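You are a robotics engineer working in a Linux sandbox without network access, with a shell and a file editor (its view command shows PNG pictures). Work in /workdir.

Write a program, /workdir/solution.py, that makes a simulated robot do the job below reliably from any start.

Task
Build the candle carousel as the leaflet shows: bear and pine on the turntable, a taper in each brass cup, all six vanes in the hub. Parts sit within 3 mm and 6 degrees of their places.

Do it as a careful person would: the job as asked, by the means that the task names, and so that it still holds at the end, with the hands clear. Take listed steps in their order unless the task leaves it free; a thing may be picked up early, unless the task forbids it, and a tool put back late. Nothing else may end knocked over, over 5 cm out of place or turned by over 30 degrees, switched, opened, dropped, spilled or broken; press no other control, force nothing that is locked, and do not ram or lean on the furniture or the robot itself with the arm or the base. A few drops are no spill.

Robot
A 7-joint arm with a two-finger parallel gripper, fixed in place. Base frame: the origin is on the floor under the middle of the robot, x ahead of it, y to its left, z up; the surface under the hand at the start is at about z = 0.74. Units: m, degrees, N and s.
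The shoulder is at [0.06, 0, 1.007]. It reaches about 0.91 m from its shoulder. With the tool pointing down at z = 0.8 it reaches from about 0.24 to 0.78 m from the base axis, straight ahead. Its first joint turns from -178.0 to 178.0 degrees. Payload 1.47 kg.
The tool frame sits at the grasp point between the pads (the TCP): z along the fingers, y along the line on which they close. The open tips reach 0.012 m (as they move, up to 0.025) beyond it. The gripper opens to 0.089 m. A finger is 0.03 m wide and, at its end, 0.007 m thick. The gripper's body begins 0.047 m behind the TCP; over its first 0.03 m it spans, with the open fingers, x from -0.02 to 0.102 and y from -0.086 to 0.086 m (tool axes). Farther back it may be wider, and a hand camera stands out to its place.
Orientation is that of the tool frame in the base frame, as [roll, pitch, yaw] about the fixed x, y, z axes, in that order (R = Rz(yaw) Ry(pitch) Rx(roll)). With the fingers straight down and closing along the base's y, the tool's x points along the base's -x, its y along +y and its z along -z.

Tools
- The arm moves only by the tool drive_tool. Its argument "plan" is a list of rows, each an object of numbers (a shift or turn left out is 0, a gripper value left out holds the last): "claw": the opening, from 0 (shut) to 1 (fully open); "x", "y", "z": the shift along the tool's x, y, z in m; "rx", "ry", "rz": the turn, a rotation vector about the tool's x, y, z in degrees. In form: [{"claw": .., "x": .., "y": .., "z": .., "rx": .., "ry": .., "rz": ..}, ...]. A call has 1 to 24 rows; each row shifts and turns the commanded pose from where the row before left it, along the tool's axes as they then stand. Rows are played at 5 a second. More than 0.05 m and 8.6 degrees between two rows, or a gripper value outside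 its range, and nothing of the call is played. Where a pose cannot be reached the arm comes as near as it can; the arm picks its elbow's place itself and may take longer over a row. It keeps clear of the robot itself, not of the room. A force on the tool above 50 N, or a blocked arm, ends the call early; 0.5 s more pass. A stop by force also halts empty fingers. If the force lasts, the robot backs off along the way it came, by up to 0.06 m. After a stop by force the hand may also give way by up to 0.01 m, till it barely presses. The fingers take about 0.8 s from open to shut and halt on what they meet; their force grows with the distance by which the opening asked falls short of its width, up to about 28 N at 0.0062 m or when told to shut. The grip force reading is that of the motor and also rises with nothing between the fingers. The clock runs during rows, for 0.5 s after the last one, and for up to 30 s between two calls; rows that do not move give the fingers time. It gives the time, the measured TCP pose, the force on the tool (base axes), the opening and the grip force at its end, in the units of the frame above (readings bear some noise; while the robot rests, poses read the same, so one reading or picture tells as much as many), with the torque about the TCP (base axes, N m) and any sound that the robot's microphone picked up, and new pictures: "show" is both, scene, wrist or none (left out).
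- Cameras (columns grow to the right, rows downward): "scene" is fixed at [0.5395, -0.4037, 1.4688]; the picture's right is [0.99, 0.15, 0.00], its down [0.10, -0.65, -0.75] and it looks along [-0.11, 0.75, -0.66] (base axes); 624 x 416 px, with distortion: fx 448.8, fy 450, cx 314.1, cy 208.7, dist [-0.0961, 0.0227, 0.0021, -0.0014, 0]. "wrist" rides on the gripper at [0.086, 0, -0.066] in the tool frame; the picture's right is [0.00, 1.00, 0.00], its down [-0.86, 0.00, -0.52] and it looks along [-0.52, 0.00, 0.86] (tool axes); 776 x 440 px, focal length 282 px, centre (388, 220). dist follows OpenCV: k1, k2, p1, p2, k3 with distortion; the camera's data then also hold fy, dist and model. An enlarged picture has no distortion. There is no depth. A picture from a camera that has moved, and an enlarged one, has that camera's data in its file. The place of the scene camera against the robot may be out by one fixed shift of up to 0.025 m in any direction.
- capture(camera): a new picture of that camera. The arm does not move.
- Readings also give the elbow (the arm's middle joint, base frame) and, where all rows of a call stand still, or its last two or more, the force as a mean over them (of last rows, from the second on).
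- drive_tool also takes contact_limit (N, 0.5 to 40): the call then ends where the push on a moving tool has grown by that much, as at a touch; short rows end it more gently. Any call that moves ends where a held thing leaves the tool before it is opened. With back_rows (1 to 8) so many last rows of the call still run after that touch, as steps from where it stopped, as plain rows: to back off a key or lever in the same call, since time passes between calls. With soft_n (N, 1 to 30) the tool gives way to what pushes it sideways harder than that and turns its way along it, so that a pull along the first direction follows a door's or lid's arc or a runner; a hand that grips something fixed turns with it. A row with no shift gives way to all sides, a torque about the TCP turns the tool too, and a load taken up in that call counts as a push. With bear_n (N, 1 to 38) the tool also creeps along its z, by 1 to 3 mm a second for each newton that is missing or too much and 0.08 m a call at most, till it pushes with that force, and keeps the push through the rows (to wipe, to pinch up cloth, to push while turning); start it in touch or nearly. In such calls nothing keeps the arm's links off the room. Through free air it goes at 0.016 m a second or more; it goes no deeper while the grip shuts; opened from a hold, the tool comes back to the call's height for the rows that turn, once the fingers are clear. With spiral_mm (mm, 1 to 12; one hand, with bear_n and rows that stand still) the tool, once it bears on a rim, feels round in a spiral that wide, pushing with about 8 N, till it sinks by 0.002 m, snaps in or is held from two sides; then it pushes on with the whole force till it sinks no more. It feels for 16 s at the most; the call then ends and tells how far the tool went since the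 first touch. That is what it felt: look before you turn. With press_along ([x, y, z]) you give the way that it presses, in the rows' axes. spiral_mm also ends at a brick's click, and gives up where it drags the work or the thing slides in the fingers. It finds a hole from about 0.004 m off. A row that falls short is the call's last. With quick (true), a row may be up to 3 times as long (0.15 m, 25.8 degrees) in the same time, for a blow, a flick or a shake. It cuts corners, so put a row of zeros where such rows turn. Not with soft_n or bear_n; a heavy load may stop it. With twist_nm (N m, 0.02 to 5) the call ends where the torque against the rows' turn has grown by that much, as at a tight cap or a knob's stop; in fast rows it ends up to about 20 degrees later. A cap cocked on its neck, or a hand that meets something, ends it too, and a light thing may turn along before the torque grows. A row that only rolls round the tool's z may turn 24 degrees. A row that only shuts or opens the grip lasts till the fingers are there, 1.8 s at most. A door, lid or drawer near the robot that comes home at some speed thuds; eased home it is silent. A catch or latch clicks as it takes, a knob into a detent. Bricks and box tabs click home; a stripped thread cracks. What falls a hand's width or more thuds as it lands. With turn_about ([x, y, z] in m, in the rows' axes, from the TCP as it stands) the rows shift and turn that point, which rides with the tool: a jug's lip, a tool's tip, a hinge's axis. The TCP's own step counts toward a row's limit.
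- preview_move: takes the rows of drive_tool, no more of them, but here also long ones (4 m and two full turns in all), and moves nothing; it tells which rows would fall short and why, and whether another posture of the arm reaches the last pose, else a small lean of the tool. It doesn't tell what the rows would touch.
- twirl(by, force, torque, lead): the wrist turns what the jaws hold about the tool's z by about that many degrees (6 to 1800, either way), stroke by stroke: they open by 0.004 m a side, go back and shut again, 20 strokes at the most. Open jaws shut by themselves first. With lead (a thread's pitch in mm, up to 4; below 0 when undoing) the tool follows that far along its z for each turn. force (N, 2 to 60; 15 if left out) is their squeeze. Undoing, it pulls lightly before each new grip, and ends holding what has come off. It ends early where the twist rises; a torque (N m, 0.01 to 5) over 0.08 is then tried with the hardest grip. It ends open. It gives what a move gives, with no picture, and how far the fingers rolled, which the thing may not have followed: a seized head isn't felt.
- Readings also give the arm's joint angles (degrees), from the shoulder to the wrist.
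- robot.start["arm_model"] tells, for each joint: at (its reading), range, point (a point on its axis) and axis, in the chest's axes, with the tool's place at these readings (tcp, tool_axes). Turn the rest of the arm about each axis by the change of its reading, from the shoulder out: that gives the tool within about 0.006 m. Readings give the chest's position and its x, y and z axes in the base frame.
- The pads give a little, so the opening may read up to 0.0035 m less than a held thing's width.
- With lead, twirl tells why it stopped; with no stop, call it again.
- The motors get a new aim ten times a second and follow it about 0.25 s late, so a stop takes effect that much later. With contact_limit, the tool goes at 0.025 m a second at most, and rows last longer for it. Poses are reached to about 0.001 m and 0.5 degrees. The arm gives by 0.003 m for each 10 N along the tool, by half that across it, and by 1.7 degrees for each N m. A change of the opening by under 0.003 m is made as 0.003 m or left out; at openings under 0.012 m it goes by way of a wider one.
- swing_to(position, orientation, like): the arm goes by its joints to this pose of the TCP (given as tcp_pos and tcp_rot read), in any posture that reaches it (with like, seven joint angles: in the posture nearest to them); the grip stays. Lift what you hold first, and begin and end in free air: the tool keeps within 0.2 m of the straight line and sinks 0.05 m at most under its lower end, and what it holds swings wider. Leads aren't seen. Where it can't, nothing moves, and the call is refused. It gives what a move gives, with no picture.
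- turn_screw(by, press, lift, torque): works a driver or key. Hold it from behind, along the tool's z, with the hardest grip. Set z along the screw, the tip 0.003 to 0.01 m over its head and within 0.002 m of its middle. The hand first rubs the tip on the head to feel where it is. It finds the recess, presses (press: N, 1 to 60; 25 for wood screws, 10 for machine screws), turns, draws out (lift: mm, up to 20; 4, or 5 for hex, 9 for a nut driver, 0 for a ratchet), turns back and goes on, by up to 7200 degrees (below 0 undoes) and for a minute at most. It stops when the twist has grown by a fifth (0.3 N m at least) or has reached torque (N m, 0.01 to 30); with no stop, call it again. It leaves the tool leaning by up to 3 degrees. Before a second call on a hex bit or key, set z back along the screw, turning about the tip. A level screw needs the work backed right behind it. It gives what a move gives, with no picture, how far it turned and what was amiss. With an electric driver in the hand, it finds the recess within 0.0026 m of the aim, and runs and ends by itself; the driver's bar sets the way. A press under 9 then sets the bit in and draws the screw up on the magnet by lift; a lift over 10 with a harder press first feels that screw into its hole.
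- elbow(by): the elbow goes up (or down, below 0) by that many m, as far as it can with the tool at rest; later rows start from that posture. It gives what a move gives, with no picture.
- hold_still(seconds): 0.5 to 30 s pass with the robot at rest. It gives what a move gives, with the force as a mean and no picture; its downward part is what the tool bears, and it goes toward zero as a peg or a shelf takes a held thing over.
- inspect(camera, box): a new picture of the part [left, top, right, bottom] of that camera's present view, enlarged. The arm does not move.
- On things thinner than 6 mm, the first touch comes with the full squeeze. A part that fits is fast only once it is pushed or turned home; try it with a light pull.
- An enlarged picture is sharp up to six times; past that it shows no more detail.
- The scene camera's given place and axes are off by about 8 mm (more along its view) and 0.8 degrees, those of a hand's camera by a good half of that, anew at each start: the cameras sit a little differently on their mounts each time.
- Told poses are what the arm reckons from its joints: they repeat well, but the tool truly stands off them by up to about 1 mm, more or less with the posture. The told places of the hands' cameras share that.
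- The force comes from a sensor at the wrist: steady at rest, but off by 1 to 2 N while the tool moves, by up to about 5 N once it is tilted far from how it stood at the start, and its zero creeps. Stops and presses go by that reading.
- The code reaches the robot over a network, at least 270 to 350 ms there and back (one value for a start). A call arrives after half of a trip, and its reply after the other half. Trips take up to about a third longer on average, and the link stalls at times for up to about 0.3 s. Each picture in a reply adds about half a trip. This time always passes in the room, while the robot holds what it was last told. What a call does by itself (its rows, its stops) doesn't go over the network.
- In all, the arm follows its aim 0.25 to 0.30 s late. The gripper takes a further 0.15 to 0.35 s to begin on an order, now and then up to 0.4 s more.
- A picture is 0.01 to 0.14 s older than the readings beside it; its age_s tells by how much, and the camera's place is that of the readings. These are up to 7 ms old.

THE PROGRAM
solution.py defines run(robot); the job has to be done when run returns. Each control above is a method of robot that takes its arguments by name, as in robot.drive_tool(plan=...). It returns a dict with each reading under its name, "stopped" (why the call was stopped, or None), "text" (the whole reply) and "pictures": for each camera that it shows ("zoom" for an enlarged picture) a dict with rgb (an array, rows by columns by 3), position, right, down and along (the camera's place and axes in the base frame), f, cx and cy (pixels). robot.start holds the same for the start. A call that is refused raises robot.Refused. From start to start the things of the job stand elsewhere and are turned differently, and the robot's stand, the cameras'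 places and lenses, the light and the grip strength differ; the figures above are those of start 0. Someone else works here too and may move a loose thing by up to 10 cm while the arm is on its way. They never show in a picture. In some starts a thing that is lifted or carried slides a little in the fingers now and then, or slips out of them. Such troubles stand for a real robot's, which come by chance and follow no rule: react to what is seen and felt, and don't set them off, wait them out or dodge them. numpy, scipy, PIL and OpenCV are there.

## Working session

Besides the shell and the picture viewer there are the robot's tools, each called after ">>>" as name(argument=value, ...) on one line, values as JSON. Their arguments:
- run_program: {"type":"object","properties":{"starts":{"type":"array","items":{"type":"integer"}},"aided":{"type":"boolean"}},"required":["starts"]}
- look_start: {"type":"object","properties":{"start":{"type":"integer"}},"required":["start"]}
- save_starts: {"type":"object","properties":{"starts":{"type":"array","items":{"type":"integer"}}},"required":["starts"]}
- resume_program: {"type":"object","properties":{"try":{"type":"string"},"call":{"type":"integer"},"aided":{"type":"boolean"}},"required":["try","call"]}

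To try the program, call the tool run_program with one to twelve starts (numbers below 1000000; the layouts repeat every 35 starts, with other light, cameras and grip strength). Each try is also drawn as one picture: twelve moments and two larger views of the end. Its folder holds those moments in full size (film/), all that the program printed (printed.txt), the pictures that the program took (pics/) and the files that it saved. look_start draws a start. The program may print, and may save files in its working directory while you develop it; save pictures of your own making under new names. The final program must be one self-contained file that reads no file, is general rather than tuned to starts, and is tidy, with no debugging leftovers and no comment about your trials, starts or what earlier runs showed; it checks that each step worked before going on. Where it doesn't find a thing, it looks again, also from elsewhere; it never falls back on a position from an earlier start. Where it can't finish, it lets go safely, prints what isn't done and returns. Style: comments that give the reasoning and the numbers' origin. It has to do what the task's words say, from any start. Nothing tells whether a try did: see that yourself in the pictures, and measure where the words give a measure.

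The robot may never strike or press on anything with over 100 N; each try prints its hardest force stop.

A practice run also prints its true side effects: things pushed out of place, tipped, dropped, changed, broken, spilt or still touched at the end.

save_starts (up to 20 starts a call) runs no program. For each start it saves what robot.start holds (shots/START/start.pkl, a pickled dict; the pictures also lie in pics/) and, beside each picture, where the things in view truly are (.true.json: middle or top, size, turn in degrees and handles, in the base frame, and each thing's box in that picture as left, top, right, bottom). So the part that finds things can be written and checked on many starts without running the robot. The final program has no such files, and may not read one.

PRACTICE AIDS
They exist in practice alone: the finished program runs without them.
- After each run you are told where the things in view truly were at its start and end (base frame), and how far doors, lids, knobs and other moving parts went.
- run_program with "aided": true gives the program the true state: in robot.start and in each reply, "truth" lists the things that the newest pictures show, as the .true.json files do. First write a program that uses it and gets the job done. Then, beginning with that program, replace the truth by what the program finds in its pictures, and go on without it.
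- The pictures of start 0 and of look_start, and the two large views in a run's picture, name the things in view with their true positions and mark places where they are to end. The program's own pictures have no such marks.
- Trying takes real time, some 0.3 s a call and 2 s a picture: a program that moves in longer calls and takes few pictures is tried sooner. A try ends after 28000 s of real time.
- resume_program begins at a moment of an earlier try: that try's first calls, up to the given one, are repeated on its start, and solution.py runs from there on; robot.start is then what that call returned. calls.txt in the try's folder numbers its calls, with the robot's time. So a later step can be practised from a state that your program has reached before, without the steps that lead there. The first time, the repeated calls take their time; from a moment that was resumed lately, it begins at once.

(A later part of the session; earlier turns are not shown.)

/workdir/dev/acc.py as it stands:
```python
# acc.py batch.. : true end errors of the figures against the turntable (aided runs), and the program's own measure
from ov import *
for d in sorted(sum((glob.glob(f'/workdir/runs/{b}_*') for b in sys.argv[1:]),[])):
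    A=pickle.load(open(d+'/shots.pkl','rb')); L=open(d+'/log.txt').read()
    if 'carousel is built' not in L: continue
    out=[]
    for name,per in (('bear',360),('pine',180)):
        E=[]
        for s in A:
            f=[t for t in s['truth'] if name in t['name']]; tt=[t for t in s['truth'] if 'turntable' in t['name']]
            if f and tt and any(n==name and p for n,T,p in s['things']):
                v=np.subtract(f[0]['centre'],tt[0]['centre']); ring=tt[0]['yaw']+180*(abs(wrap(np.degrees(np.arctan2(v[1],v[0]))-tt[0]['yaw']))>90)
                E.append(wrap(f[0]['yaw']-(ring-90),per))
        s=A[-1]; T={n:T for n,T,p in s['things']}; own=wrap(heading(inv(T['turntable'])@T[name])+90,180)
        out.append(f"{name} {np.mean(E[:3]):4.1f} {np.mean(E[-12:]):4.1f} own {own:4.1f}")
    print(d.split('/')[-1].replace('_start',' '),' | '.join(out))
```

>>> run_program(starts=[326,316,317,323,330,331,333,334,335,336,339,341], aided=true)

```text
start 326: the program ran to its end; ended at 1274 s after 613 calls; force stops 0; side effects: none; picture: runs/028_start326/film.png
truly, at the start (base frame, m): carousel base middle [0.396, 0.255, 0.779], turned -45.0 degrees; carousel turntable middle [0.028, 0.53, 0.815], turned -29.0 degrees; fretwork bear middle [0.164, 0.587, 0.762], turned 174.0 degrees; fretwork pine middle [0.188, 0.51, 0.774], turned -53.0 degrees; beeswax taper middle [0.671, -0.163, 0.788], turned -21.0 degrees; beeswax taper middle [0.69, -0.111, 0.788], turned -21.0 degrees; beeswax taper middle [0.71, -0.06, 0.788], turned -21.0 degrees; vane hub middle [0.57, 0.05, 0.749], turned -51.0 degrees; carousel vane middle [0.317, 0.682, 0.747], turned 125.0 degrees; carousel vane middle [0.365, 0.469, 0.747], turned -172.0 degrees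; carousel vane middle [0.252, 0.437, 0.763], turned 125.0 degrees; carousel vane middle [0.426, 0.017, 0.746], turned 0.0 degrees; carousel vane middle [0.72, 0.099, 0.747], turned -70.0 degrees; carousel vane middle [0.639, 0.212, 0.747], turned -79.0 degrees; vane holder middle [0.499, 0.102, 0.752], turned -45.0 degrees; candle block middle [0.69, -0.111, 0.751], turned 69.0 degrees
truly, at the end (base frame, m): carousel base middle [0.396, 0.255, 0.779], turned -45.0 degrees; carousel turntable middle [0.396, 0.255, 0.843], turned -53.0 degrees; fretwork bear middle [0.416, 0.221, 0.796], turned -145.0 degrees; fretwork pine middle [0.373, 0.287, 0.808], turned -142.0 degrees; beeswax taper middle [0.305, 0.28, 0.807], turned -68.0 degrees; beeswax taper middle [0.462, 0.321, 0.807], turned 55.0 degrees; beeswax taper middle [0.421, 0.164, 0.807], turned -7.0 degrees; vane hub middle [0.396, 0.255, 0.912], turned -54.0 degrees; carousel vane middle [0.354, 0.312, 0.921], turned 126.0 degrees; carousel vane middle [0.438, 0.198, 0.921], turned -54.0 degrees; carousel vane middle [0.368, 0.19, 0.921], turned -114.0 degrees; carousel vane middle [0.326, 0.247, 0.921], turned -174.0 degrees; carousel vane middle [0.425, 0.32, 0.921], turned 66.0 degrees; carousel vane middle [0.467, 0.263, 0.921], turned 6.0 degrees; vane holder middle [0.221, 0.367, 0.752], turned 125.0 degrees; carousel leaflet middle [0.625, 0.546, 0.873], turned -36.0 degrees
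The carousel is built.

start 316: the program ran to its end; ended at 1097 s after 577 calls; force stops 0; side effects: none; picture: runs/028_start316/film.png
truly, at the start (base frame, m): carousel base middle [0.392, 0.321, 0.779], turned -41.0 degrees; carousel turntable middle [0.061, 0.612, 0.815], turned 46.0 degrees; fretwork bear middle [0.254, 0.652, 0.762], turned 26.0 degrees; fretwork pine middle [0.109, 0.723, 0.774], turned -123.0 degrees; beeswax taper middle [0.603, -0.023, 0.788], turned -59.0 degrees; beeswax taper middle [0.65, 0.005, 0.788], turned -59.0 degrees; beeswax taper middle [0.697, 0.034, 0.788], turned -59.0 degrees; vane hub middle [0.621, 0.343, 0.749], turned 137.0 degrees; carousel vane middle [0.132, 0.457, 0.747], turned 153.0 degrees; carousel vane middle [0.346, 0.573, 0.747], turned -35.0 degrees; carousel vane middle [0.277, 0.508, 0.763], turned 134.0 degrees; carousel vane middle [0.507, 0.086, 0.763], turned -53.0 degrees; carousel vane middle [0.559, 0.125, 0.763], turned -53.0 degrees; carousel vane middle [0.612, 0.163, 0.763], turned -53.0 degrees; vane holder middle [0.258, 0.434, 0.752], turned 134.0 degrees; vane holder middle [0.536, 0.156, 0.752], turned -53.0 degrees
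truly, at the end (base frame, m): carousel base middle [0.392, 0.321, 0.779], turned -42.0 degrees; carousel turntable middle [0.392, 0.321, 0.843], turned -46.0 degrees; fretwork bear middle [0.416, 0.29, 0.796], turned -136.0 degrees; fretwork pine middle [0.365, 0.349, 0.808], turned 46.0 degrees; beeswax taper middle [0.299, 0.34, 0.807], turned -101.0 degrees; beeswax taper middle [0.421, 0.232, 0.807], turned 141.0 degrees; beeswax taper middle [0.454, 0.391, 0.807], turned 18.0 degrees; vane hub middle [0.392, 0.321, 0.912], turned 68.0 degrees; carousel vane middle [0.418, 0.387, 0.921], turned 68.0 degrees; carousel vane middle [0.436, 0.265, 0.921], turned -52.0 degrees; carousel vane middle [0.322, 0.311, 0.921], turned -172.0 degrees; carousel vane middle [0.462, 0.331, 0.921], turned 8.0 degrees; carousel vane middle [0.348, 0.376, 0.921], turned 128.0 degrees; carousel vane middle [0.366, 0.255, 0.921], turned -112.0 degrees; vane holder middle [0.259, 0.434, 0.752], turned 134.0 degrees
The carousel is built.

start 317: the program ran to its end; ended at 1035 s after 538 calls; force stops 0; side effects: none; picture: runs/028_start317/film.png
truly, at the start (base frame, m): carousel base middle [0.349, 0.347, 0.779], turned 136.0 degrees; carousel turntable middle [-0.055, 0.593, 0.815], turned 108.0 degrees; fretwork bear middle [0.066, 0.647, 0.762], turned 85.0 degrees; fretwork pine middle [0.155, 0.727, 0.774], turned 68.0 degrees; beeswax taper middle [0.546, -0.02, 0.788], turned -47.0 degrees; beeswax taper middle [0.586, 0.018, 0.788], turned -47.0 degrees; beeswax taper middle [0.626, 0.055, 0.788], turned -47.0 degrees; vane hub middle [0.77, 0.023, 0.749], turned -143.0 degrees; carousel vane middle [0.095, 0.426, 0.763], turned 137.0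 degrees; carousel vane middle [0.204, 0.628, 0.747], turned 107.0 degrees; carousel vane middle [0.184, 0.521, 0.763], turned 137.0 degrees; carousel vane middle [0.557, 0.1, 0.747], turned 39.0 degrees; carousel vane middle [0.446, 0.122, 0.749], turned 38.0 degrees; carousel vane middle [0.544, 0.28, 0.747], turned 82.0 degrees; vane holder middle [0.428, 0.173, 0.752], turned -45.0 degrees; candle block middle [0.586, 0.018, 0.751], turned 43.0 degrees
truly, at the end (base frame, m): carousel base middle [0.349, 0.347, 0.779], turned 136.0 degrees; carousel turntable middle [0.349, 0.347, 0.843], turned -41.0 degrees; fretwork bear middle [0.376, 0.318, 0.796], turned -132.0 degrees; fretwork pine middle [0.319, 0.373, 0.808], turned -130.0 degrees; beeswax taper middle [0.283, 0.279, 0.807], turned -84.0 degrees; beeswax taper middle [0.44, 0.324, 0.807], turned 91.0 degrees; beeswax taper middle [0.324, 0.437, 0.807], turned 157.0 degrees; vane hub middle [0.349, 0.347, 0.912], turned 143.0 degrees; carousel vane middle [0.284, 0.319, 0.921], turned -157.0 degrees; carousel vane middle [0.292, 0.39, 0.921], turned 143.0 degrees; carousel vane middle [0.406, 0.304, 0.921], turned -37.0 degrees; carousel vane middle [0.357, 0.417, 0.921], turned 83.0 degrees; carousel vane middle [0.341, 0.277, 0.921], turned -97.0 degrees; carousel vane middle [0.414, 0.375, 0.921], turned 23.0 degrees; vane holder middle [0.428, 0.173, 0.752], turned -45.0 degrees; carousel leaflet middle [0.582, 0.584, 0.873], turned -60.0 degrees
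The carousel is built.

start 323: the program ran to its end; ended at 1028 s after 537 calls; force stops 0; side effects: none; picture: runs/028_start323/film.png
truly, at the start (base frame, m): carousel base middle [0.39, 0.314, 0.779], turned -47.0 degrees; carousel turntable middle [0.016, 0.571, 0.815], turned 60.0 degrees; fretwork bear middle [0.214, 0.686, 0.762], turned 50.0 degrees; fretwork pine middle [0.3, 0.641, 0.774], turned -139.0 degrees; beeswax taper middle [0.646, -0.033, 0.788], turned -58.0 degrees; beeswax taper middle [0.693, -0.003, 0.788], turned -58.0 degrees; beeswax taper middle [0.739, 0.026, 0.788], turned -58.0 degrees; vane hub middle [0.686, 0.157, 0.749], turned -88.0 degrees; carousel vane middle [0.137, 0.439, 0.747], turned 1.0 degrees; carousel vane middle [0.325, 0.591, 0.747], turned 38.0 degrees; carousel vane middle [0.262, 0.502, 0.763], turned 135.0 degrees; carousel vane middle [0.651, 0.263, 0.747], turned 30.0 degrees; carousel vane middle [0.537, 0.118, 0.763], turned -42.0 degrees; carousel vane middle [0.549, 0.413, 0.747], turned -51.0 degrees; vane holder middle [0.508, 0.145, 0.752], turned -42.0 degrees; vane holder middle [0.244, 0.428, 0.752], turned 135.0 degrees
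truly, at the end (base frame, m): carousel base middle [0.39, 0.314, 0.779], turned -47.0 degrees; carousel turntable middle [0.39, 0.315, 0.843], turned 132.0 degrees; fretwork bear middle [0.413, 0.283, 0.796], turned -137.0 degrees; fretwork pine middle [0.363, 0.344, 0.808], turned 44.0 degrees; beeswax taper middle [0.301, 0.343, 0.807], turned -45.0 degrees; beeswax taper middle [0.46, 0.378, 0.807], turned 168.0 degrees; beeswax taper middle [0.41, 0.222, 0.807], turned -74.0 degrees; vane hub middle [0.39, 0.315, 0.912], turned -108.0 degrees; carousel vane middle [0.412, 0.382, 0.921], turned 72.0 degrees; carousel vane middle [0.437, 0.262, 0.921], turned -48.0 degrees; carousel vane middle [0.342, 0.367, 0.921], turned 132.0 degrees; carousel vane middle [0.368, 0.247, 0.921], turned -108.0 degrees; carousel vane middle [0.459, 0.329, 0.921], turned 12.0 degrees; carousel vane middle [0.32, 0.3, 0.921], turned -168.0 degrees; vane holder middle [0.244, 0.428, 0.752], turned 135.0 degrees; vane holder middle [0.507, 0.145, 0.752], turned -42.0 degrees
The carousel is built.

start 330: the program ran to its end; ended at 1223 s after 632 calls; force stops 0; side effects: none; picture: runs/028_start330/film.png
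truly, at the start (base frame, m): carousel base middle [0.306, 0.286, 0.779], turned -45.0 degrees; carousel turntable middle [-0.059, 0.616, 0.815], turned -58.0 degrees; fretwork bear middle [0.283, 0.536, 0.762], turned 66.0 degrees; fretwork pine middle [0.352, 0.456, 0.774], turned 42.0 degrees; beeswax taper middle [0.604, -0.016, 0.788], turned -73.0 degrees; beeswax taper middle [0.657, 0.0, 0.788], turned -73.0 degrees; beeswax taper middle [0.709, 0.016, 0.788], turned -73.0 degrees; vane hub middle [0.533, 0.052, 0.749], turned -44.0 degrees; carousel vane middle [0.142, 0.585, 0.747], turned -166.0 degrees; carousel vane middle [0.214, 0.744, 0.747], turned 115.0 degrees; carousel vane middle [0.224, 0.492, 0.763], turned 131.0 degrees; carousel vane middle [0.397, 0.079, 0.763], turned -50.0 degrees; carousel vane middle [0.692, 0.308, 0.747], turned 49.0 degrees; carousel vane middle [0.518, 0.316, 0.747], turned 127.0 degrees; vane holder middle [0.202, 0.419, 0.752], turned 131.0 degrees; carousel leaflet middle [0.503, 0.605, 0.873], turned -57.0 degrees
truly, at the end (base frame, m): carousel base middle [0.29, 0.26, 0.779], turned -46.0 degrees; carousel turntable middle [0.29, 0.26, 0.843], turned -44.0 degrees; fretwork bear middle [0.316, 0.231, 0.796], turned -135.0 degrees; fretwork pine middle [0.262, 0.288, 0.808], turned 47.0 degrees; beeswax taper middle [0.358, 0.326, 0.807], turned -60.0 degrees; beeswax taper middle [0.199, 0.285, 0.807], turned 1.0 degrees; beeswax taper middle [0.314, 0.169, 0.807], turned 121.0 degrees; vane hub middle [0.29, 0.26, 0.912], turned -38.0 degrees; carousel vane middle [0.224, 0.234, 0.921], turned -158.0 degrees; carousel vane middle [0.234, 0.304, 0.921], turned 142.0 degrees; carousel vane middle [0.346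, 0.217, 0.921], turned -38.0 degrees; carousel vane middle [0.3, 0.331, 0.921], turned 82.0 degrees; carousel vane middle [0.28, 0.19, 0.921], turned -98.0 degrees; carousel vane middle [0.356, 0.287, 0.921], turned 22.0 degrees; vane holder middle [0.422, 0.151, 0.752], turned -50.0 degrees; vane holder middle [0.201, 0.419, 0.752], turned 132.0 degrees
The carousel is built.

start 331: the program ran to its end; ended at 1359 s after 727 calls; force stops 0; side effects: none; picture: runs/028_start331/film.png
truly, at the start (base frame, m): carousel base middle [0.472, 0.315, 0.779], turned -46.0 degrees; carousel turntable middle [0.291, 0.775, 0.815], turned 96.0 degrees; fretwork bear middle [0.221, 0.61, 0.762], turned 27.0 degrees; fretwork pine middle [0.463, 0.534, 0.774], turned 107.0 degrees; beeswax taper middle [0.726, 0.052, 0.788], turned -42.0 degrees; beeswax taper middle [0.764, 0.092, 0.788], turned -42.0 degrees; beeswax taper middle [0.801, 0.133, 0.788], turned -42.0 degrees; vane hub middle [0.766, 0.324, 0.749], turned 116.0 degrees; carousel vane middle [0.231, 0.427, 0.763], turned 130.0 degrees; carousel vane middle [0.281, 0.469, 0.763], turned 130.0 degrees; carousel vane middle [0.331, 0.51, 0.763], turned 130.0 degrees; carousel vane middle [0.535, 0.088, 0.749], turned 7.0 degrees; carousel vane middle [0.713, 0.248, 0.747], turned -69.0 degrees; carousel vane middle [0.64, 0.154, 0.749], turned -147.0 degrees; vane holder middle [0.307, 0.438, 0.752], turned 130.0 degrees; vane holder middle [0.58, 0.167, 0.752], turned -47.0 degrees
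truly, at the end (base frame, m): carousel base middle [0.472, 0.315, 0.779], turned -46.0 degrees; carousel turntable middle [0.472, 0.315, 0.843], turned -55.0 degrees; fretwork bear middle [0.491, 0.281, 0.796], turned -145.0 degrees; fretwork pine middle [0.45, 0.347, 0.808], turned -145.0 degrees; beeswax taper middle [0.495, 0.224, 0.807], turned -179.0 degrees; beeswax taper middle [0.54, 0.38, 0.807], turned -89.0 degrees; beeswax taper middle [0.382, 0.341, 0.807], turned -148.0 degrees; vane hub middle [0.472, 0.315, 0.912], turned 129.0 degrees; carousel vane middle [0.542, 0.326, 0.921], turned 9.0 degrees; carousel vane middle [0.446, 0.249, 0.921], turned -111.0 degrees; carousel vane middle [0.427, 0.37, 0.921], turned 129.0 degrees; carousel vane middle [0.402, 0.304, 0.921], turned -171.0 degrees; carousel vane middle [0.516, 0.26, 0.921], turned -51.0 degrees; carousel vane middle [0.497, 0.381, 0.921], turned 69.0 degrees; vane holder middle [0.58, 0.167, 0.752], turned -47.0 degrees; vane holder middle [0.305, 0.438, 0.752], turned 130.0 degrees
The carousel is built.

start 333: the program ran to its end; ended at 1480 s after 778 calls; force stops 0; side effects: none; picture: runs/028_start333/film.png
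truly, at the start (base frame, m): carousel base middle [0.438, 0.357, 0.779], turned -43.0 degrees; carousel turntable middle [0.107, 0.672, 0.815], turned 115.0 degrees; fretwork bear middle [0.309, 0.658, 0.762], turned 75.0 degrees; fretwork pine middle [0.24, 0.741, 0.774], turned 1.0 degrees; beeswax taper middle [0.681, 0.055, 0.788], turned -48.0 degrees; beeswax taper middle [0.722, 0.092, 0.788], turned -48.0 degrees; beeswax taper middle [0.763, 0.129, 0.788], turned -48.0 degrees; vane hub middle [0.777, -0.052, 0.749], turned 88.0 degrees; carousel vane middle [0.185, 0.428, 0.763], turned 141.0 degrees; carousel vane middle [0.226, 0.479, 0.763], turned 141.0 degrees; carousel vane middle [0.352, 0.552, 0.747], turned 146.0 degrees; carousel vane middle [0.516, 0.134, 0.763], turned -45.0 degrees; carousel vane middle [0.642, 0.167, 0.747], turned -43.0 degrees; carousel vane middle [0.647, 0.309, 0.747], turned 18.0 degrees; vane holder middle [0.534, 0.208, 0.752], turned -45.0 degrees; vane holder middle [0.257, 0.454, 0.752], turned 141.0 degrees
truly, at the end (base frame, m): carousel base middle [0.438, 0.357, 0.779], turned -43.0 degrees; carousel turntable middle [0.438, 0.357, 0.843], turned -46.0 degrees; fretwork bear middle [0.463, 0.327, 0.796], turned -137.0 degrees; fretwork pine middle [0.41, 0.385, 0.808], turned -135.0 degrees; beeswax taper middle [0.466, 0.268, 0.807], turned -2.0 degrees; beeswax taper middle [0.502, 0.425, 0.807], turned 0.0 degrees; beeswax taper middle [0.347, 0.379, 0.807], turned 148.0 degrees; vane hub middle [0.438, 0.357, 0.912], turned 138.0 degrees; carousel vane middle [0.491, 0.31, 0.921], turned -42.0 degrees; carousel vane middle [0.423, 0.288, 0.921], turned -102.0 degrees; carousel vane middle [0.505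, 0.378, 0.921], turned 18.0 degrees; carousel vane middle [0.37, 0.335, 0.921], turned -162.0 degrees; carousel vane middle [0.385, 0.405, 0.921], turned 138.0 degrees; carousel vane middle [0.453, 0.426, 0.921], turned 78.0 degrees; vane holder middle [0.256, 0.453, 0.752], turned 141.0 degrees; vane holder middle [0.534, 0.208, 0.752], turned -45.0 degrees
The carousel is built.

start 334: the program ran to its end; ended at 1104 s after 610 calls; force stops 0; side effects: none; picture: runs/028_start334/film.png
truly, at the start (base frame, m): carousel base middle [0.403, 0.339, 0.779], turned -130.0 degrees; carousel turntable middle [0.016, 0.627, 0.815], turned 32.0 degrees; fretwork bear middle [0.353, 0.547, 0.762], turned -135.0 degrees; fretwork pine middle [0.137, 0.677, 0.774], turned -95.0 degrees; beeswax taper middle [0.629, -0.041, 0.788], turned -48.0 degrees; beeswax taper middle [0.669, -0.003, 0.788], turned -48.0 degrees; beeswax taper middle [0.71, 0.034, 0.788], turned -48.0 degrees; vane hub middle [0.557, 0.045, 0.749], turned 175.0 degrees; carousel vane middle [0.158, 0.402, 0.763], turned 142.0 degrees; carousel vane middle [0.197, 0.454, 0.763], turned 142.0 degrees; carousel vane middle [0.08, 0.515, 0.747], turned 43.0 degrees; carousel vane middle [0.806, -0.015, 0.747], turned 42.0 degrees; carousel vane middle [0.632, 0.181, 0.747], turned -152.0 degrees; carousel vane middle [0.749, 0.205, 0.747], turned 50.0 degrees; vane holder middle [0.229, 0.43, 0.752], turned 142.0 degrees
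truly, at the end (base frame, m): carousel base middle [0.403, 0.339, 0.779], turned -130.0 degrees; carousel turntable middle [0.403, 0.34, 0.843], turned -47.0 degrees; fretwork bear middle [0.427, 0.308, 0.796], turned -136.0 degrees; fretwork pine middle [0.376, 0.368, 0.808], turned -136.0 degrees; beeswax taper middle [0.314, 0.307, 0.807], turned -26.0 degrees; beeswax taper middle [0.42, 0.432, 0.807], turned 65.0 degrees; beeswax taper middle [0.474, 0.279, 0.807], turned -178.0 degrees; vane hub middle [0.403, 0.34, 0.912], turned -44.0 degrees; carousel vane middle [0.386, 0.271, 0.921], turned -104.0 degrees; carousel vane middle [0.471, 0.36, 0.921], turned 16.0 degrees; carousel vane middle [0.352, 0.389, 0.921], turned 136.0 degrees; carousel vane middle [0.42, 0.409, 0.921], turned 76.0 degrees; carousel vane middle [0.335, 0.32, 0.921], turned -164.0 degrees; carousel vane middle [0.454, 0.291, 0.921], turned -44.0 degrees; vane holder middle [0.499, 0.173, 0.752], turned -45.0 degrees; vane holder middle [0.229, 0.429, 0.752], turned 142.0 degrees
The carousel is built.

start 335: the program ran to its end; ended at 1397 s after 677 calls; force stops 0; side effects: none; picture: runs/028_start335/film.png
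truly, at the start (base frame, m): carousel base middle [0.375, -0.06, 0.779], turned -91.0 degrees; carousel turntable middle [0.429, 0.375, 0.815], turned 40.0 degrees; fretwork bear middle [0.651, 0.173, 0.762], turned -135.0 degrees; fretwork pine middle [0.597, -0.006, 0.774], turned -99.0 degrees; beeswax taper middle [0.357, -0.469, 0.788], turned -100.0 degrees; beeswax taper middle [0.411, -0.478, 0.788], turned -100.0 degrees; beeswax taper middle [0.465, -0.488, 0.788], turned -100.0 degrees; vane hub middle [0.371, -0.389, 0.749], turned -88.0 degrees; carousel vane middle [0.296, 0.168, 0.763], turned 92.0 degrees; carousel vane middle [0.378, 0.209, 0.747], turned 16.0 degrees; carousel vane middle [0.542, 0.13, 0.747], turned 177.0 degrees; carousel vane middle [0.31, -0.27, 0.763], turned -90.0 degrees; carousel vane middle [0.553, -0.36, 0.747], turned -105.0 degrees; carousel vane middle [0.416, -0.301, 0.747], turned -14.0 degrees; vane holder middle [0.362, 0.13, 0.752], turned 92.0 degrees; vane holder middle [0.375, -0.231, 0.752], turned -90.0 degrees
truly, at the end (base frame, m): carousel base middle [0.374, -0.06, 0.779], turned -91.0 degrees; carousel turntable middle [0.374, -0.06, 0.843], turned 77.0 degrees; fretwork bear middle [0.362, -0.098, 0.796], turned 168.0 degrees; fretwork pine middle [0.383, -0.022, 0.808], turned -10.0 degrees; beeswax taper middle [0.326, -0.14, 0.807], turned -61.0 degrees; beeswax taper middle [0.469, -0.063, 0.807], turned 78.0 degrees; beeswax taper middle [0.329, 0.022, 0.807], turned 50.0 degrees; vane hub middle [0.374, -0.06, 0.912], turned -42.0 degrees; carousel vane middle [0.359, -0.13, 0.921], turned -102.0 degrees; carousel vane middle [0.441, -0.039, 0.921], turned 18.0 degrees; carousel vane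 middle [0.321, -0.013, 0.921], turned 138.0 degrees; carousel vane middle [0.389, 0.009, 0.921], turned 78.0 degrees; carousel vane middle [0.426, -0.108, 0.921], turned -42.0 degrees; carousel vane middle [0.306, -0.082, 0.921], turned -162.0 degrees; vane holder middle [0.362, 0.13, 0.752], turned 92.0 degrees; carousel leaflet middle [0.751, -0.107, 0.873], turned -83.0 degrees
The carousel is built.

start 336: the program ran to its end; ended at 1065 s after 553 calls; force stops 0; side effects: none; picture: runs/028_start336/film.png
truly, at the start (base frame, m): carousel base middle [0.335, 0.348, 0.779], turned -44.0 degrees; carousel turntable middle [-0.009, 0.578, 0.815], turned 21.0 degrees; fretwork bear middle [0.202, 0.673, 0.762], turned -140.0 degrees; fretwork pine middle [0.156, 0.77, 0.774], turned 10.0 degrees; beeswax taper middle [0.589, 0.013, 0.788], turned -42.0 degrees; beeswax taper middle [0.626, 0.054, 0.788], turned -42.0 degrees; beeswax taper middle [0.663, 0.094, 0.788], turned -42.0 degrees; vane hub middle [0.728, 0.252, 0.749], turned 6.0 degrees; carousel vane middle [0.115, 0.473, 0.763], turned 131.0 degrees; carousel vane middle [0.299, 0.597, 0.747], turned -63.0 degrees; carousel vane middle [0.212, 0.559, 0.763], turned 131.0 degrees; carousel vane middle [0.511, 0.103, 0.747], turned 152.0 degrees; carousel vane middle [0.588, 0.335, 0.747], turned -19.0 degrees; carousel vane middle [0.535, -0.018, 0.747], turned -51.0 degrees; vane holder middle [0.19, 0.486, 0.752], turned 131.0 degrees
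truly, at the end (base frame, m): carousel base middle [0.335, 0.348, 0.779], turned -44.0 degrees; carousel turntable middle [0.335, 0.348, 0.843], turned -41.0 degrees; fretwork pine middle [0.365, 0.323, 0.808], turned 51.0 degrees; beeswax taper middle [0.244, 0.37, 0.807], turned 152.0 degrees; beeswax taper middle [0.363, 0.258, 0.807], turned -57.0 degrees; beeswax taper middle [0.4, 0.417, 0.807], turned -24.0 degrees; vane hub middle [0.335, 0.348, 0.912], turned 83.0 degrees; carousel vane middle [0.344, 0.419, 0.921], turned 83.0 degrees; carousel vane middle [0.327, 0.278, 0.921], turned -97.0 degrees; carousel vane middle [0.392, 0.306, 0.921], turned -37.0 degrees; carousel vane middle [0.278, 0.391, 0.921], turned 143.0 degrees; carousel vane middle [0.4, 0.376, 0.921], turned 23.0 degrees; carousel vane middle [0.27, 0.32, 0.921], turned -157.0 degrees; vane holder middle [0.463, 0.208, 0.752], turned -45.0 degrees; vane holder middle [0.189, 0.486, 0.752], turned 131.0 degrees; carousel leaflet middle [0.605, 0.562, 0.873], turned -44.0 degrees
The carousel is built.

start 339: the program ran to its end; ended at 1125 s after 593 calls; force stops 0; side effects: none; picture: runs/028_start339/film.png
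truly, at the start (base frame, m): carousel base middle [0.42, 0.28, 0.779], turned 50.0 degrees; carousel turntable middle [0.086, 0.54, 0.815], turned 159.0 degrees; fretwork bear middle [0.253, 0.67, 0.762], turned -76.0 degrees; fretwork pine middle [0.228, 0.584, 0.774], turned -109.0 degrees; beeswax taper middle [0.724, -0.025, 0.788], turned -62.0 degrees; beeswax taper middle [0.772, 0.001, 0.788], turned -62.0 degrees; beeswax taper middle [0.821, 0.027, 0.788], turned -62.0 degrees; vane hub middle [0.772, -0.157, 0.749], turned 75.0 degrees; carousel vane middle [0.178, 0.374, 0.763], turned 134.0 degrees; carousel vane middle [0.225, 0.419, 0.763], turned 134.0 degrees; carousel vane middle [0.356, 0.501, 0.747], turned -29.0 degrees; carousel vane middle [0.633, 0.072, 0.763], turned -7.0 degrees; carousel vane middle [0.641, 0.136, 0.763], turned -7.0 degrees; carousel vane middle [0.711, 0.27, 0.747], turned -71.0 degrees; vane holder middle [0.253, 0.39, 0.752], turned 134.0 degrees; carousel leaflet middle [0.622, 0.575, 0.873], turned -47.0 degrees
truly, at the end (base frame, m): carousel base middle [0.42, 0.28, 0.779], turned 50.0 degrees; carousel turntable middle [0.42, 0.279, 0.843], turned 129.0 degrees; fretwork bear middle [0.442, 0.247, 0.796], turned -142.0 degrees; fretwork pine middle [0.396, 0.31, 0.808], turned -141.0 degrees; beeswax taper middle [0.348, 0.339, 0.807], turned -73.0 degrees; beeswax taper middle [0.403, 0.187, 0.807], turned 107.0 degrees; beeswax taper middle [0.508, 0.312, 0.807], turned 168.0 degrees; vane hub middle [0.42, 0.279, 0.912], turned 128.0 degrees; carousel vane middle [0.491, 0.289, 0.921], turned 8.0 degrees; carousel vane middle [0.394, 0.213, 0.921], turned -112.0 degrees; carousel vane middle [0.447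, 0.345, 0.921], turned 68.0 degrees; carousel vane middle [0.35, 0.27, 0.921], turned -172.0 degrees; carousel vane middle [0.377, 0.335, 0.921], turned 128.0 degrees; carousel vane middle [0.464, 0.223, 0.921], turned -52.0 degrees; vane holder middle [0.602, 0.141, 0.752], turned -8.0 degrees; vane holder middle [0.252, 0.39, 0.752], turned 134.0 degrees
The carousel is built.

start 341: the program ran to its end; ended at 1155 s after 582 calls; force stops 0; side effects: none; picture: runs/028_start341/film.png
truly, at the start (base frame, m): carousel base middle [0.463, 0.247, 0.779], turned -44.0 degrees; carousel turntable middle [0.087, 0.591, 0.815], turned 145.0 degrees; fretwork bear middle [0.24, 0.563, 0.762], turned 173.0 degrees; fretwork pine middle [0.348, 0.645, 0.774], turned 103.0 degrees; beeswax taper middle [0.793, -0.095, 0.788], turned -28.0 degrees; beeswax taper middle [0.818, -0.047, 0.788], turned -28.0 degrees; beeswax taper middle [0.844, 0.002, 0.788], turned -28.0 degrees; vane hub middle [0.687, 0.22, 0.749], turned 32.0 degrees; carousel vane middle [0.419, 0.498, 0.747], turned -38.0 degrees; carousel vane middle [0.318, 0.444, 0.763], turned 133.0 degrees; carousel vane middle [0.66, -0.056, 0.747], turned -142.0 degrees; carousel vane middle [0.558, 0.026, 0.747], turned 11.0 degrees; carousel vane middle [0.64, 0.11, 0.763], turned -51.0 degrees; vane holder middle [0.564, 0.1, 0.752], turned -51.0 degrees; vane holder middle [0.298, 0.371, 0.752], turned 133.0 degrees
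truly, at the end (base frame, m): carousel base middle [0.463, 0.247, 0.779], turned -43.0 degrees; carousel turntable middle [0.463, 0.246, 0.843], turned -60.0 degrees; fretwork bear middle [0.446, 0.282, 0.796], turned 32.0 degrees; fretwork pine middle [0.482, 0.212, 0.808], turned 28.0 degrees; beeswax taper middle [0.49, 0.156, 0.807], turned 138.0 degrees; beeswax taper middle [0.527, 0.314, 0.807], turned 167.0 degrees; beeswax taper middle [0.372, 0.268, 0.807], turned -131.0 degrees; vane hub middle [0.463, 0.246, 0.912], turned -58.0 degrees; carousel vane middle [0.533, 0.248, 0.921], turned 2.0 degrees; carousel vane middle [0.429, 0.184, 0.921], turned -118.0 degrees; carousel vane middle [0.5, 0.186, 0.921], turned -58.0 degrees; carousel vane middle [0.392, 0.244, 0.921], turned -178.0 degrees; carousel vane middle [0.425, 0.307, 0.921], turned 122.0 degrees; carousel vane middle [0.496, 0.309, 0.921], turned 62.0 degrees; vane holder middle [0.298, 0.371, 0.752], turned 133.0 degrees; vane holder middle [0.564, 0.1, 0.752], turned -51.0 degrees
The carousel is built.
```

```bash
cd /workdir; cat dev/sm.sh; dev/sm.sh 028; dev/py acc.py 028
```

```text
#!/bin/sh
# sm.sh NNN : one summary per try of that batch
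for d in /workdir/runs/$1_*; do f=$d/log.txt
echo "${d##*_start}: ins $(grep -c '^  insert' $f) low $(grep -c lowered $f) relays $(grep -c '^  put_down' $f) $(grep -E 'PRINT|Traceback' $f | sed -e 's/PRINT //; s/Setback: //; s/ t [0-9.]* call /@/; s/the //g' | head -${2:-7} | tr '\n' ';')"
done
316: ins 13 low 13 relays 1 bear is not where it was.@89;The carousel is built.@577;
317: ins 13 low 13 relays 1 The carousel is built.@538;
323: ins 13 low 13 relays 1 The carousel is built.@537;
326: ins 13 low 13 relays 4 The carousel is built.@613;
330: ins 13 low 13 relays 3 base did not stand still while camera was measured against it.@43;The carousel is built.@632;
331: ins 13 low 14 relays 8 The carousel is built.@727;
333: ins 13 low 13 relays 10 The carousel is built.@778;
334: ins 13 low 15 relays 3 pine slipped out of fingers.@170;The carousel is built.@610;
335: ins 13 low 13 relays 4 The carousel is built.@677;
336: ins 13 low 13 relays 1 The carousel is built.@553;
339: ins 13 low 13 relays 3 The carousel is built.@593;
341: ins 13 low 13 relays 3 The carousel is built.@582;
028 316 bear  0.0  0.0 own -0.2 | pine  2.0  2.0 own  2.3
028 317 bear -1.0 -1.0 own -1.4 | pine  1.0  1.0 own  1.1
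028 323 bear  1.0  1.0 own  0.4 | pine  2.0  2.0 own  1.1
028 326 bear -2.0 -2.0 own -2.5 | pine  1.0  0.3 own  1.3
028 330 bear  0.0 -1.0 own  0.3 | pine  1.0  1.0 own  0.2
028 331 bear  0.0  0.0 own -0.6 | pine  1.0  0.0 own  0.9
028 333 bear -1.0 -1.0 own -1.9 | pine  1.0  1.0 own  0.7
028 334 bear  1.0  1.0 own  1.1 | pine  1.0  1.0 own  0.5
028 335 bear  0.0  1.0 own  0.0 | pine  2.0  3.0 own  2.5
028 336 bear  2.0  2.0 own  1.4 | pine  2.0  2.0 own  0.8
028 339 bear -1.0 -1.0 own -0.9 | pine  1.0  0.0 own  0.4
028 341 bear  2.0  2.0 own  2.1 | pine -1.0 -2.0 own -1.0
```

View /workdir/runs/028_start336/film.png

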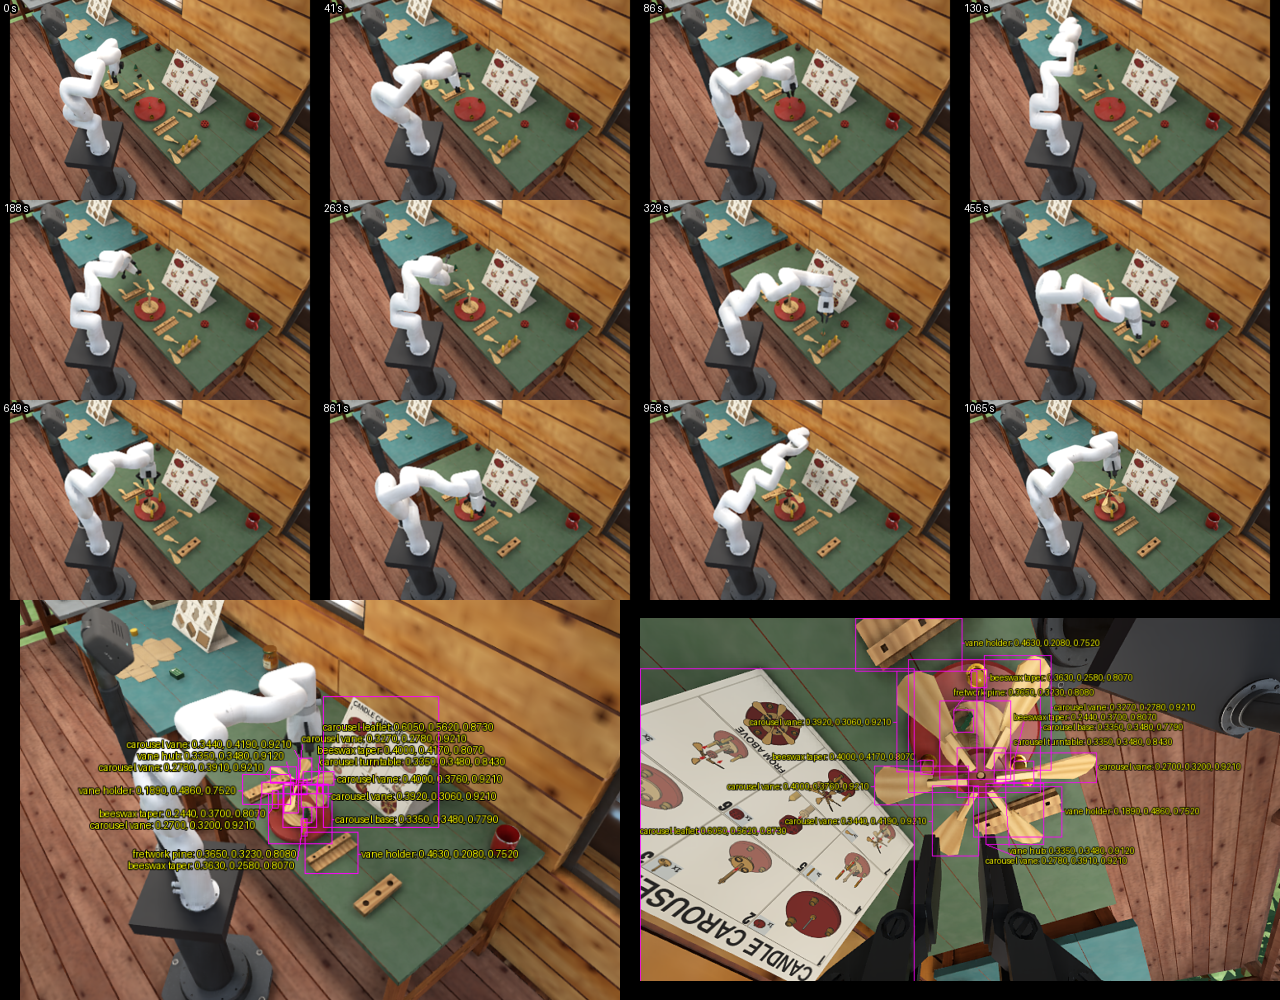

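```bash
cd /workdir && for r in 333 331; do echo == $r; grep -E "^STEP|^  study|^  take|^  put_down|^  approach|^  built|^  NOT|PRINT|    plan " runs/028_start$r/log.txt | awk '/^    plan /{last=$0; next} /^  take|^  put_down/{print last} {print}' | cut -c1-175 | awk 'BEGIN{RS="STEP"} /NOT built/{printf "STEP%s",$0}' | grep -v "^  take\|^  put_down\|NOT built"; done
```

```text
== 333
STEP pine t 229.4 call 123
  study pine [240.9, 740.5, 739.9] [0.0, 0.0, 1.4]
    plan pine cost 16.1 2.6s grasp [-0.0, -15.6, 34.1] [180.0, -45.0, 90.0] w38.0 TABLE [100.0, 580.0, 740.0] [0.0, 0.0, 0.0]
    plan pine cost 9.6 2.0s grasp [-0.0, -15.6, 34.1] [179.9, -45.1, 90.1] w38.1 TABLE [100.0, 580.0, 740.0] [0.0, 0.0, 0.0]
STEP pine t 280.9 call 147
  study pine [100.0, 579.9, 740.0] [0.0, 0.0, 0.0]
    plan pine cost 4.7 1.2s grasp [15.9, 0.0, 47.6] [180.0, 30.0, 0.0] w8.0 seat [409.8, 384.2, 773.9] [-0.0, 0.1, 46.1]
    plan pine cost 9.1 1.8s grasp [15.2, 0.0, 48.2] [-180.0, 28.9, -0.0] w8.2 TABLE [100.0, 580.0, 740.0] [0.0, 0.0, 30.0]
STEP pine t 322.6 call 169
  study pine [100.6, 580.5, 740.0] [0.0, 0.0, 29.7]
    plan pine cost 4.6 0.9s grasp [15.9, 0.0, 47.6] [180.0, 30.0, 0.0] w8.0 seat [409.8, 384.2, 773.9] [-0.0, 0.1, 46.1]
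    plan pine cost 9.1 1.8s grasp [15.6, -0.2, 48.5] [-179.4, 29.3, 0.3] w8.2 TABLE [100.0, 580.0, 740.0] [0.0, 0.0, 30.0]
STEP pine t 361.3 call 191
  study pine [100.3, 580.2, 740.0] [0.0, 0.0, 30.0]
    plan pine cost 5.0 0.9s grasp [-15.9, -0.0, 47.6] [-180.0, 30.0, -180.0] w8.0 seat [409.8, 384.2, 773.9] [0.0, -0.1, -133.9]
    plan pine cost 9.5 1.8s grasp [-15.6, -0.0, 48.5] [180.0, 29.1, 180.0] w8.2 TABLE [100.0, 580.0, 740.0] [0.0, 0.0, 150.0]
STEP pine t 408.5 call 216
  study pine [100.1, 579.8, 740.0] [0.0, 0.0, 150.2]
    plan pine cost 4.8 0.8s grasp [15.9, 0.0, 47.6] [180.0, 30.0, 0.0] w8.0 seat [409.8, 384.2, 773.9] [-0.0, 0.1, 46.1]
    plan pine cost 9.3 1.7s grasp [15.4, 0.1, 47.5] [179.8, 29.3, -0.1] w8.2 TABLE [280.0, 360.0, 740.0] [0.0, 0.0, 60.0]
STEP pine t 452.2 call 239
  study pine [279.8, 360.6, 740.0] [0.0, 0.0, 60.2]
    plan pine cost 4.6 0.8s grasp [15.9, 0.0, 47.6] [180.0, 30.0, 0.0] w8.0 seat [409.9, 383.9, 774.2] [-0.1, 0.1, 46.1]
    plan pine cost 9.1 1.6s grasp [15.5, 0.0, 47.7] [180.0, 29.1, -0.0] w8.2 TABLE [120.0, 560.0, 740.0] [0.0, 0.0, 120.0]
STEP pine t 501.6 call 265
  study pine [120.1, 560.4, 740.0] [0.0, 0.0, 119.9]
    plan pine cost 4.6 0.5s grasp [15.9, 0.0, 47.6] [180.0, 30.0, 0.0] w8.0 seat [409.9, 383.9, 774.2] [-0.1, 0.1, 46.1]
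    plan pine cost 9.3 1.9s grasp [15.8, -0.0, 48.0] [-179.9, 29.4, 0.0] w8.2 TABLE [420.0, 200.0, 740.0] [0.0, 0.0, 30.0]
STEP pine t 544.5 call 287
  study pine [420.5, 200.6, 740.0] [0.0, 0.0, 29.8]
    plan pine cost 4.6 0.7s grasp [15.9, 0.0, 47.6] [180.0, 30.0, 0.0] w8.0 seat [409.8, 384.0, 774.0] [-0.0, 0.1, 46.2]
    plan pine cost 9.3 2.0s grasp [15.5, -0.0, 47.9] [-179.9, 29.6, 0.0] w8.2 TABLE [420.0, 200.0, 740.0] [0.0, 0.0, 30.0]
STEP pine t 591.1 call 313
  study pine [420.9, 200.8, 740.0] [0.0, 0.0, 30.2]
    plan pine cost 7.6 0.7s grasp [15.9, 0.0, 47.6] [180.0, 30.0, 0.0] w8.0 seat [409.7, 384.1, 774.1] [-0.0, 0.1, 46.3]
    plan pine cost 9.3 1.9s grasp [16.0, -0.0, 48.0] [-179.9, 29.2, 0.1] w8.2 TABLE [280.0, 360.0, 740.0] [0.0, 0.0, 90.0]
STEP pine t 638.2 call 339
  study pine [280.4, 360.8, 740.0] [0.0, 0.0, 90.1]
    plan pine cost 4.6 0.8s grasp [15.9, 0.0, 47.6] [180.0, 30.0, 0.0] w8.0 seat [409.8, 383.8, 774.4] [-0.0, 0.1, 46.2]
    plan pine cost 9.3 1.7s grasp [15.7, 0.1, 48.0] [179.7, 28.6, -0.1] w8.2 TABLE [280.0, 360.0, 740.0] [0.0, 0.0, 90.0]
== 331
STEP pine t 256.1 call 133
  study pine [463.1, 534.6, 739.8] [-0.0, -0.0, 109.2]
    plan pine cost 4.7 0.7s grasp [-15.9, -0.0, 47.6] [-180.0, 30.0, -180.0] w8.0 seat [449.2, 347.3, 774.0] [-0.0, -0.1, -144.5]
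    plan pine cost 9.1 1.4s grasp [-15.7, 0.1, 48.5] [-179.8, 29.1, -179.9] w8.0 TABLE [139.9, 539.9, 740.0] [0.0, 0.0, 30.0]
STEP pine t 312.1 call 161
  study pine [140.0, 540.1, 740.0] [0.0, 0.0, 30.1]
    plan pine cost 4.5 1.0s grasp [15.9, 0.0, 47.6] [180.0, 30.0, 0.0] w8.0 seat [449.2, 347.3, 774.0] [0.0, 0.1, 35.5]
    plan pine cost 8.7 1.3s grasp [15.7, 0.0, 48.5] [180.0, 29.3, -0.0] w8.0 TABLE [139.9, 539.9, 740.0] [0.0, 0.0, 120.0]
STEP pine t 354.5 call 184
  study pine [139.8, 540.5, 740.0] [0.0, 0.0, 119.7]
    plan pine cost 4.5 0.5s grasp [15.9, 0.0, 47.6] [180.0, 30.0, 0.0] w8.0 seat [449.2, 347.3, 774.0] [0.0, 0.1, 35.5]
    plan pine cost 8.7 1.3s grasp [16.0, -0.0, 48.8] [-179.8, 29.6, 0.1] w8.0 TABLE [139.9, 539.9, 740.0] [0.0, 0.0, 120.0]
STEP pine t 391.8 call 206
  study pine [139.5, 540.0, 740.0] [0.0, 0.0, 119.9]
    plan pine cost 7.5 0.6s grasp [15.9, 0.0, 47.6] [180.0, 30.0, 0.0] w8.0 seat [449.2, 347.3, 774.0] [0.0, 0.1, 35.5]
    plan pine cost 8.8 1.2s grasp [16.2, -0.0, 48.7] [-179.9, 29.4, 0.0] w8.0 TABLE [139.9, 539.9, 740.0] [0.0, 0.0, 60.0]
STEP pine t 430.2 call 228
  study pine [139.7, 540.6, 740.0] [0.0, 0.0, 60.2]
    plan pine cost 4.6 0.5s grasp [15.9, 0.0, 47.6] [180.0, 30.0, 0.0] w8.0 seat [449.2, 347.3, 774.0] [0.0, 0.1, 35.5]
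    plan pine cost 8.8 1.2s grasp [16.0, 0.2, 48.2] [179.4, 29.9, -0.3] w8.0 TABLE [139.9, 539.9, 740.0] [0.0, 0.0, 60.0]
STEP pine t 469.8 call 250
  study pine [140.0, 539.6, 740.0] [0.0, 0.0, 60.1]
    plan pine cost 7.5 0.6s grasp [15.9, 0.0, 47.6] [180.0, 30.0, 0.0] w8.0 seat [449.2, 347.3, 774.0] [0.0, 0.1, 35.5]
    plan pine cost 8.9 1.4s grasp [15.4, 0.1, 48.4] [179.5, 29.4, -0.2] w8.0 TABLE [139.9, 539.9, 740.0] [0.0, 0.0, 150.0]
STEP pine t 511.8 call 273
  study pine [139.5, 540.4, 740.0] [0.0, 0.0, 150.0]
    plan pine cost 4.6 0.8s grasp [15.9, 0.0, 47.6] [180.0, 30.0, 0.0] w8.0 seat [449.2, 347.3, 774.0] [0.0, 0.1, 35.5]
    plan pine cost 8.9 1.4s grasp [15.4, 0.1, 47.7] [179.8, 29.6, -0.1] w8.0 TABLE [139.9, 539.9, 740.0] [0.0, 0.0, 150.0]
STEP vane t 1242.5 call 665
  study vane [693.4, 295.8, 752.9] [-32.0, 8.8, -69.0]
    plan vane cost 11.3 3.2s grasp [17.0, -11.3, 24.0] [147.7, 6.8, 175.7] w13.0 TABLE [128.6, 540.6, 752.5] [-32.0, 8.7, -2.5]
    plan vane cost 9.2 1.1s grasp [19.5, 0.4, 28.3] [-179.0, 3.0, -179.9] w8.0 TABLE [128.5, 539.9, 753.1] [-23.0, 7.4, -1.2]
```

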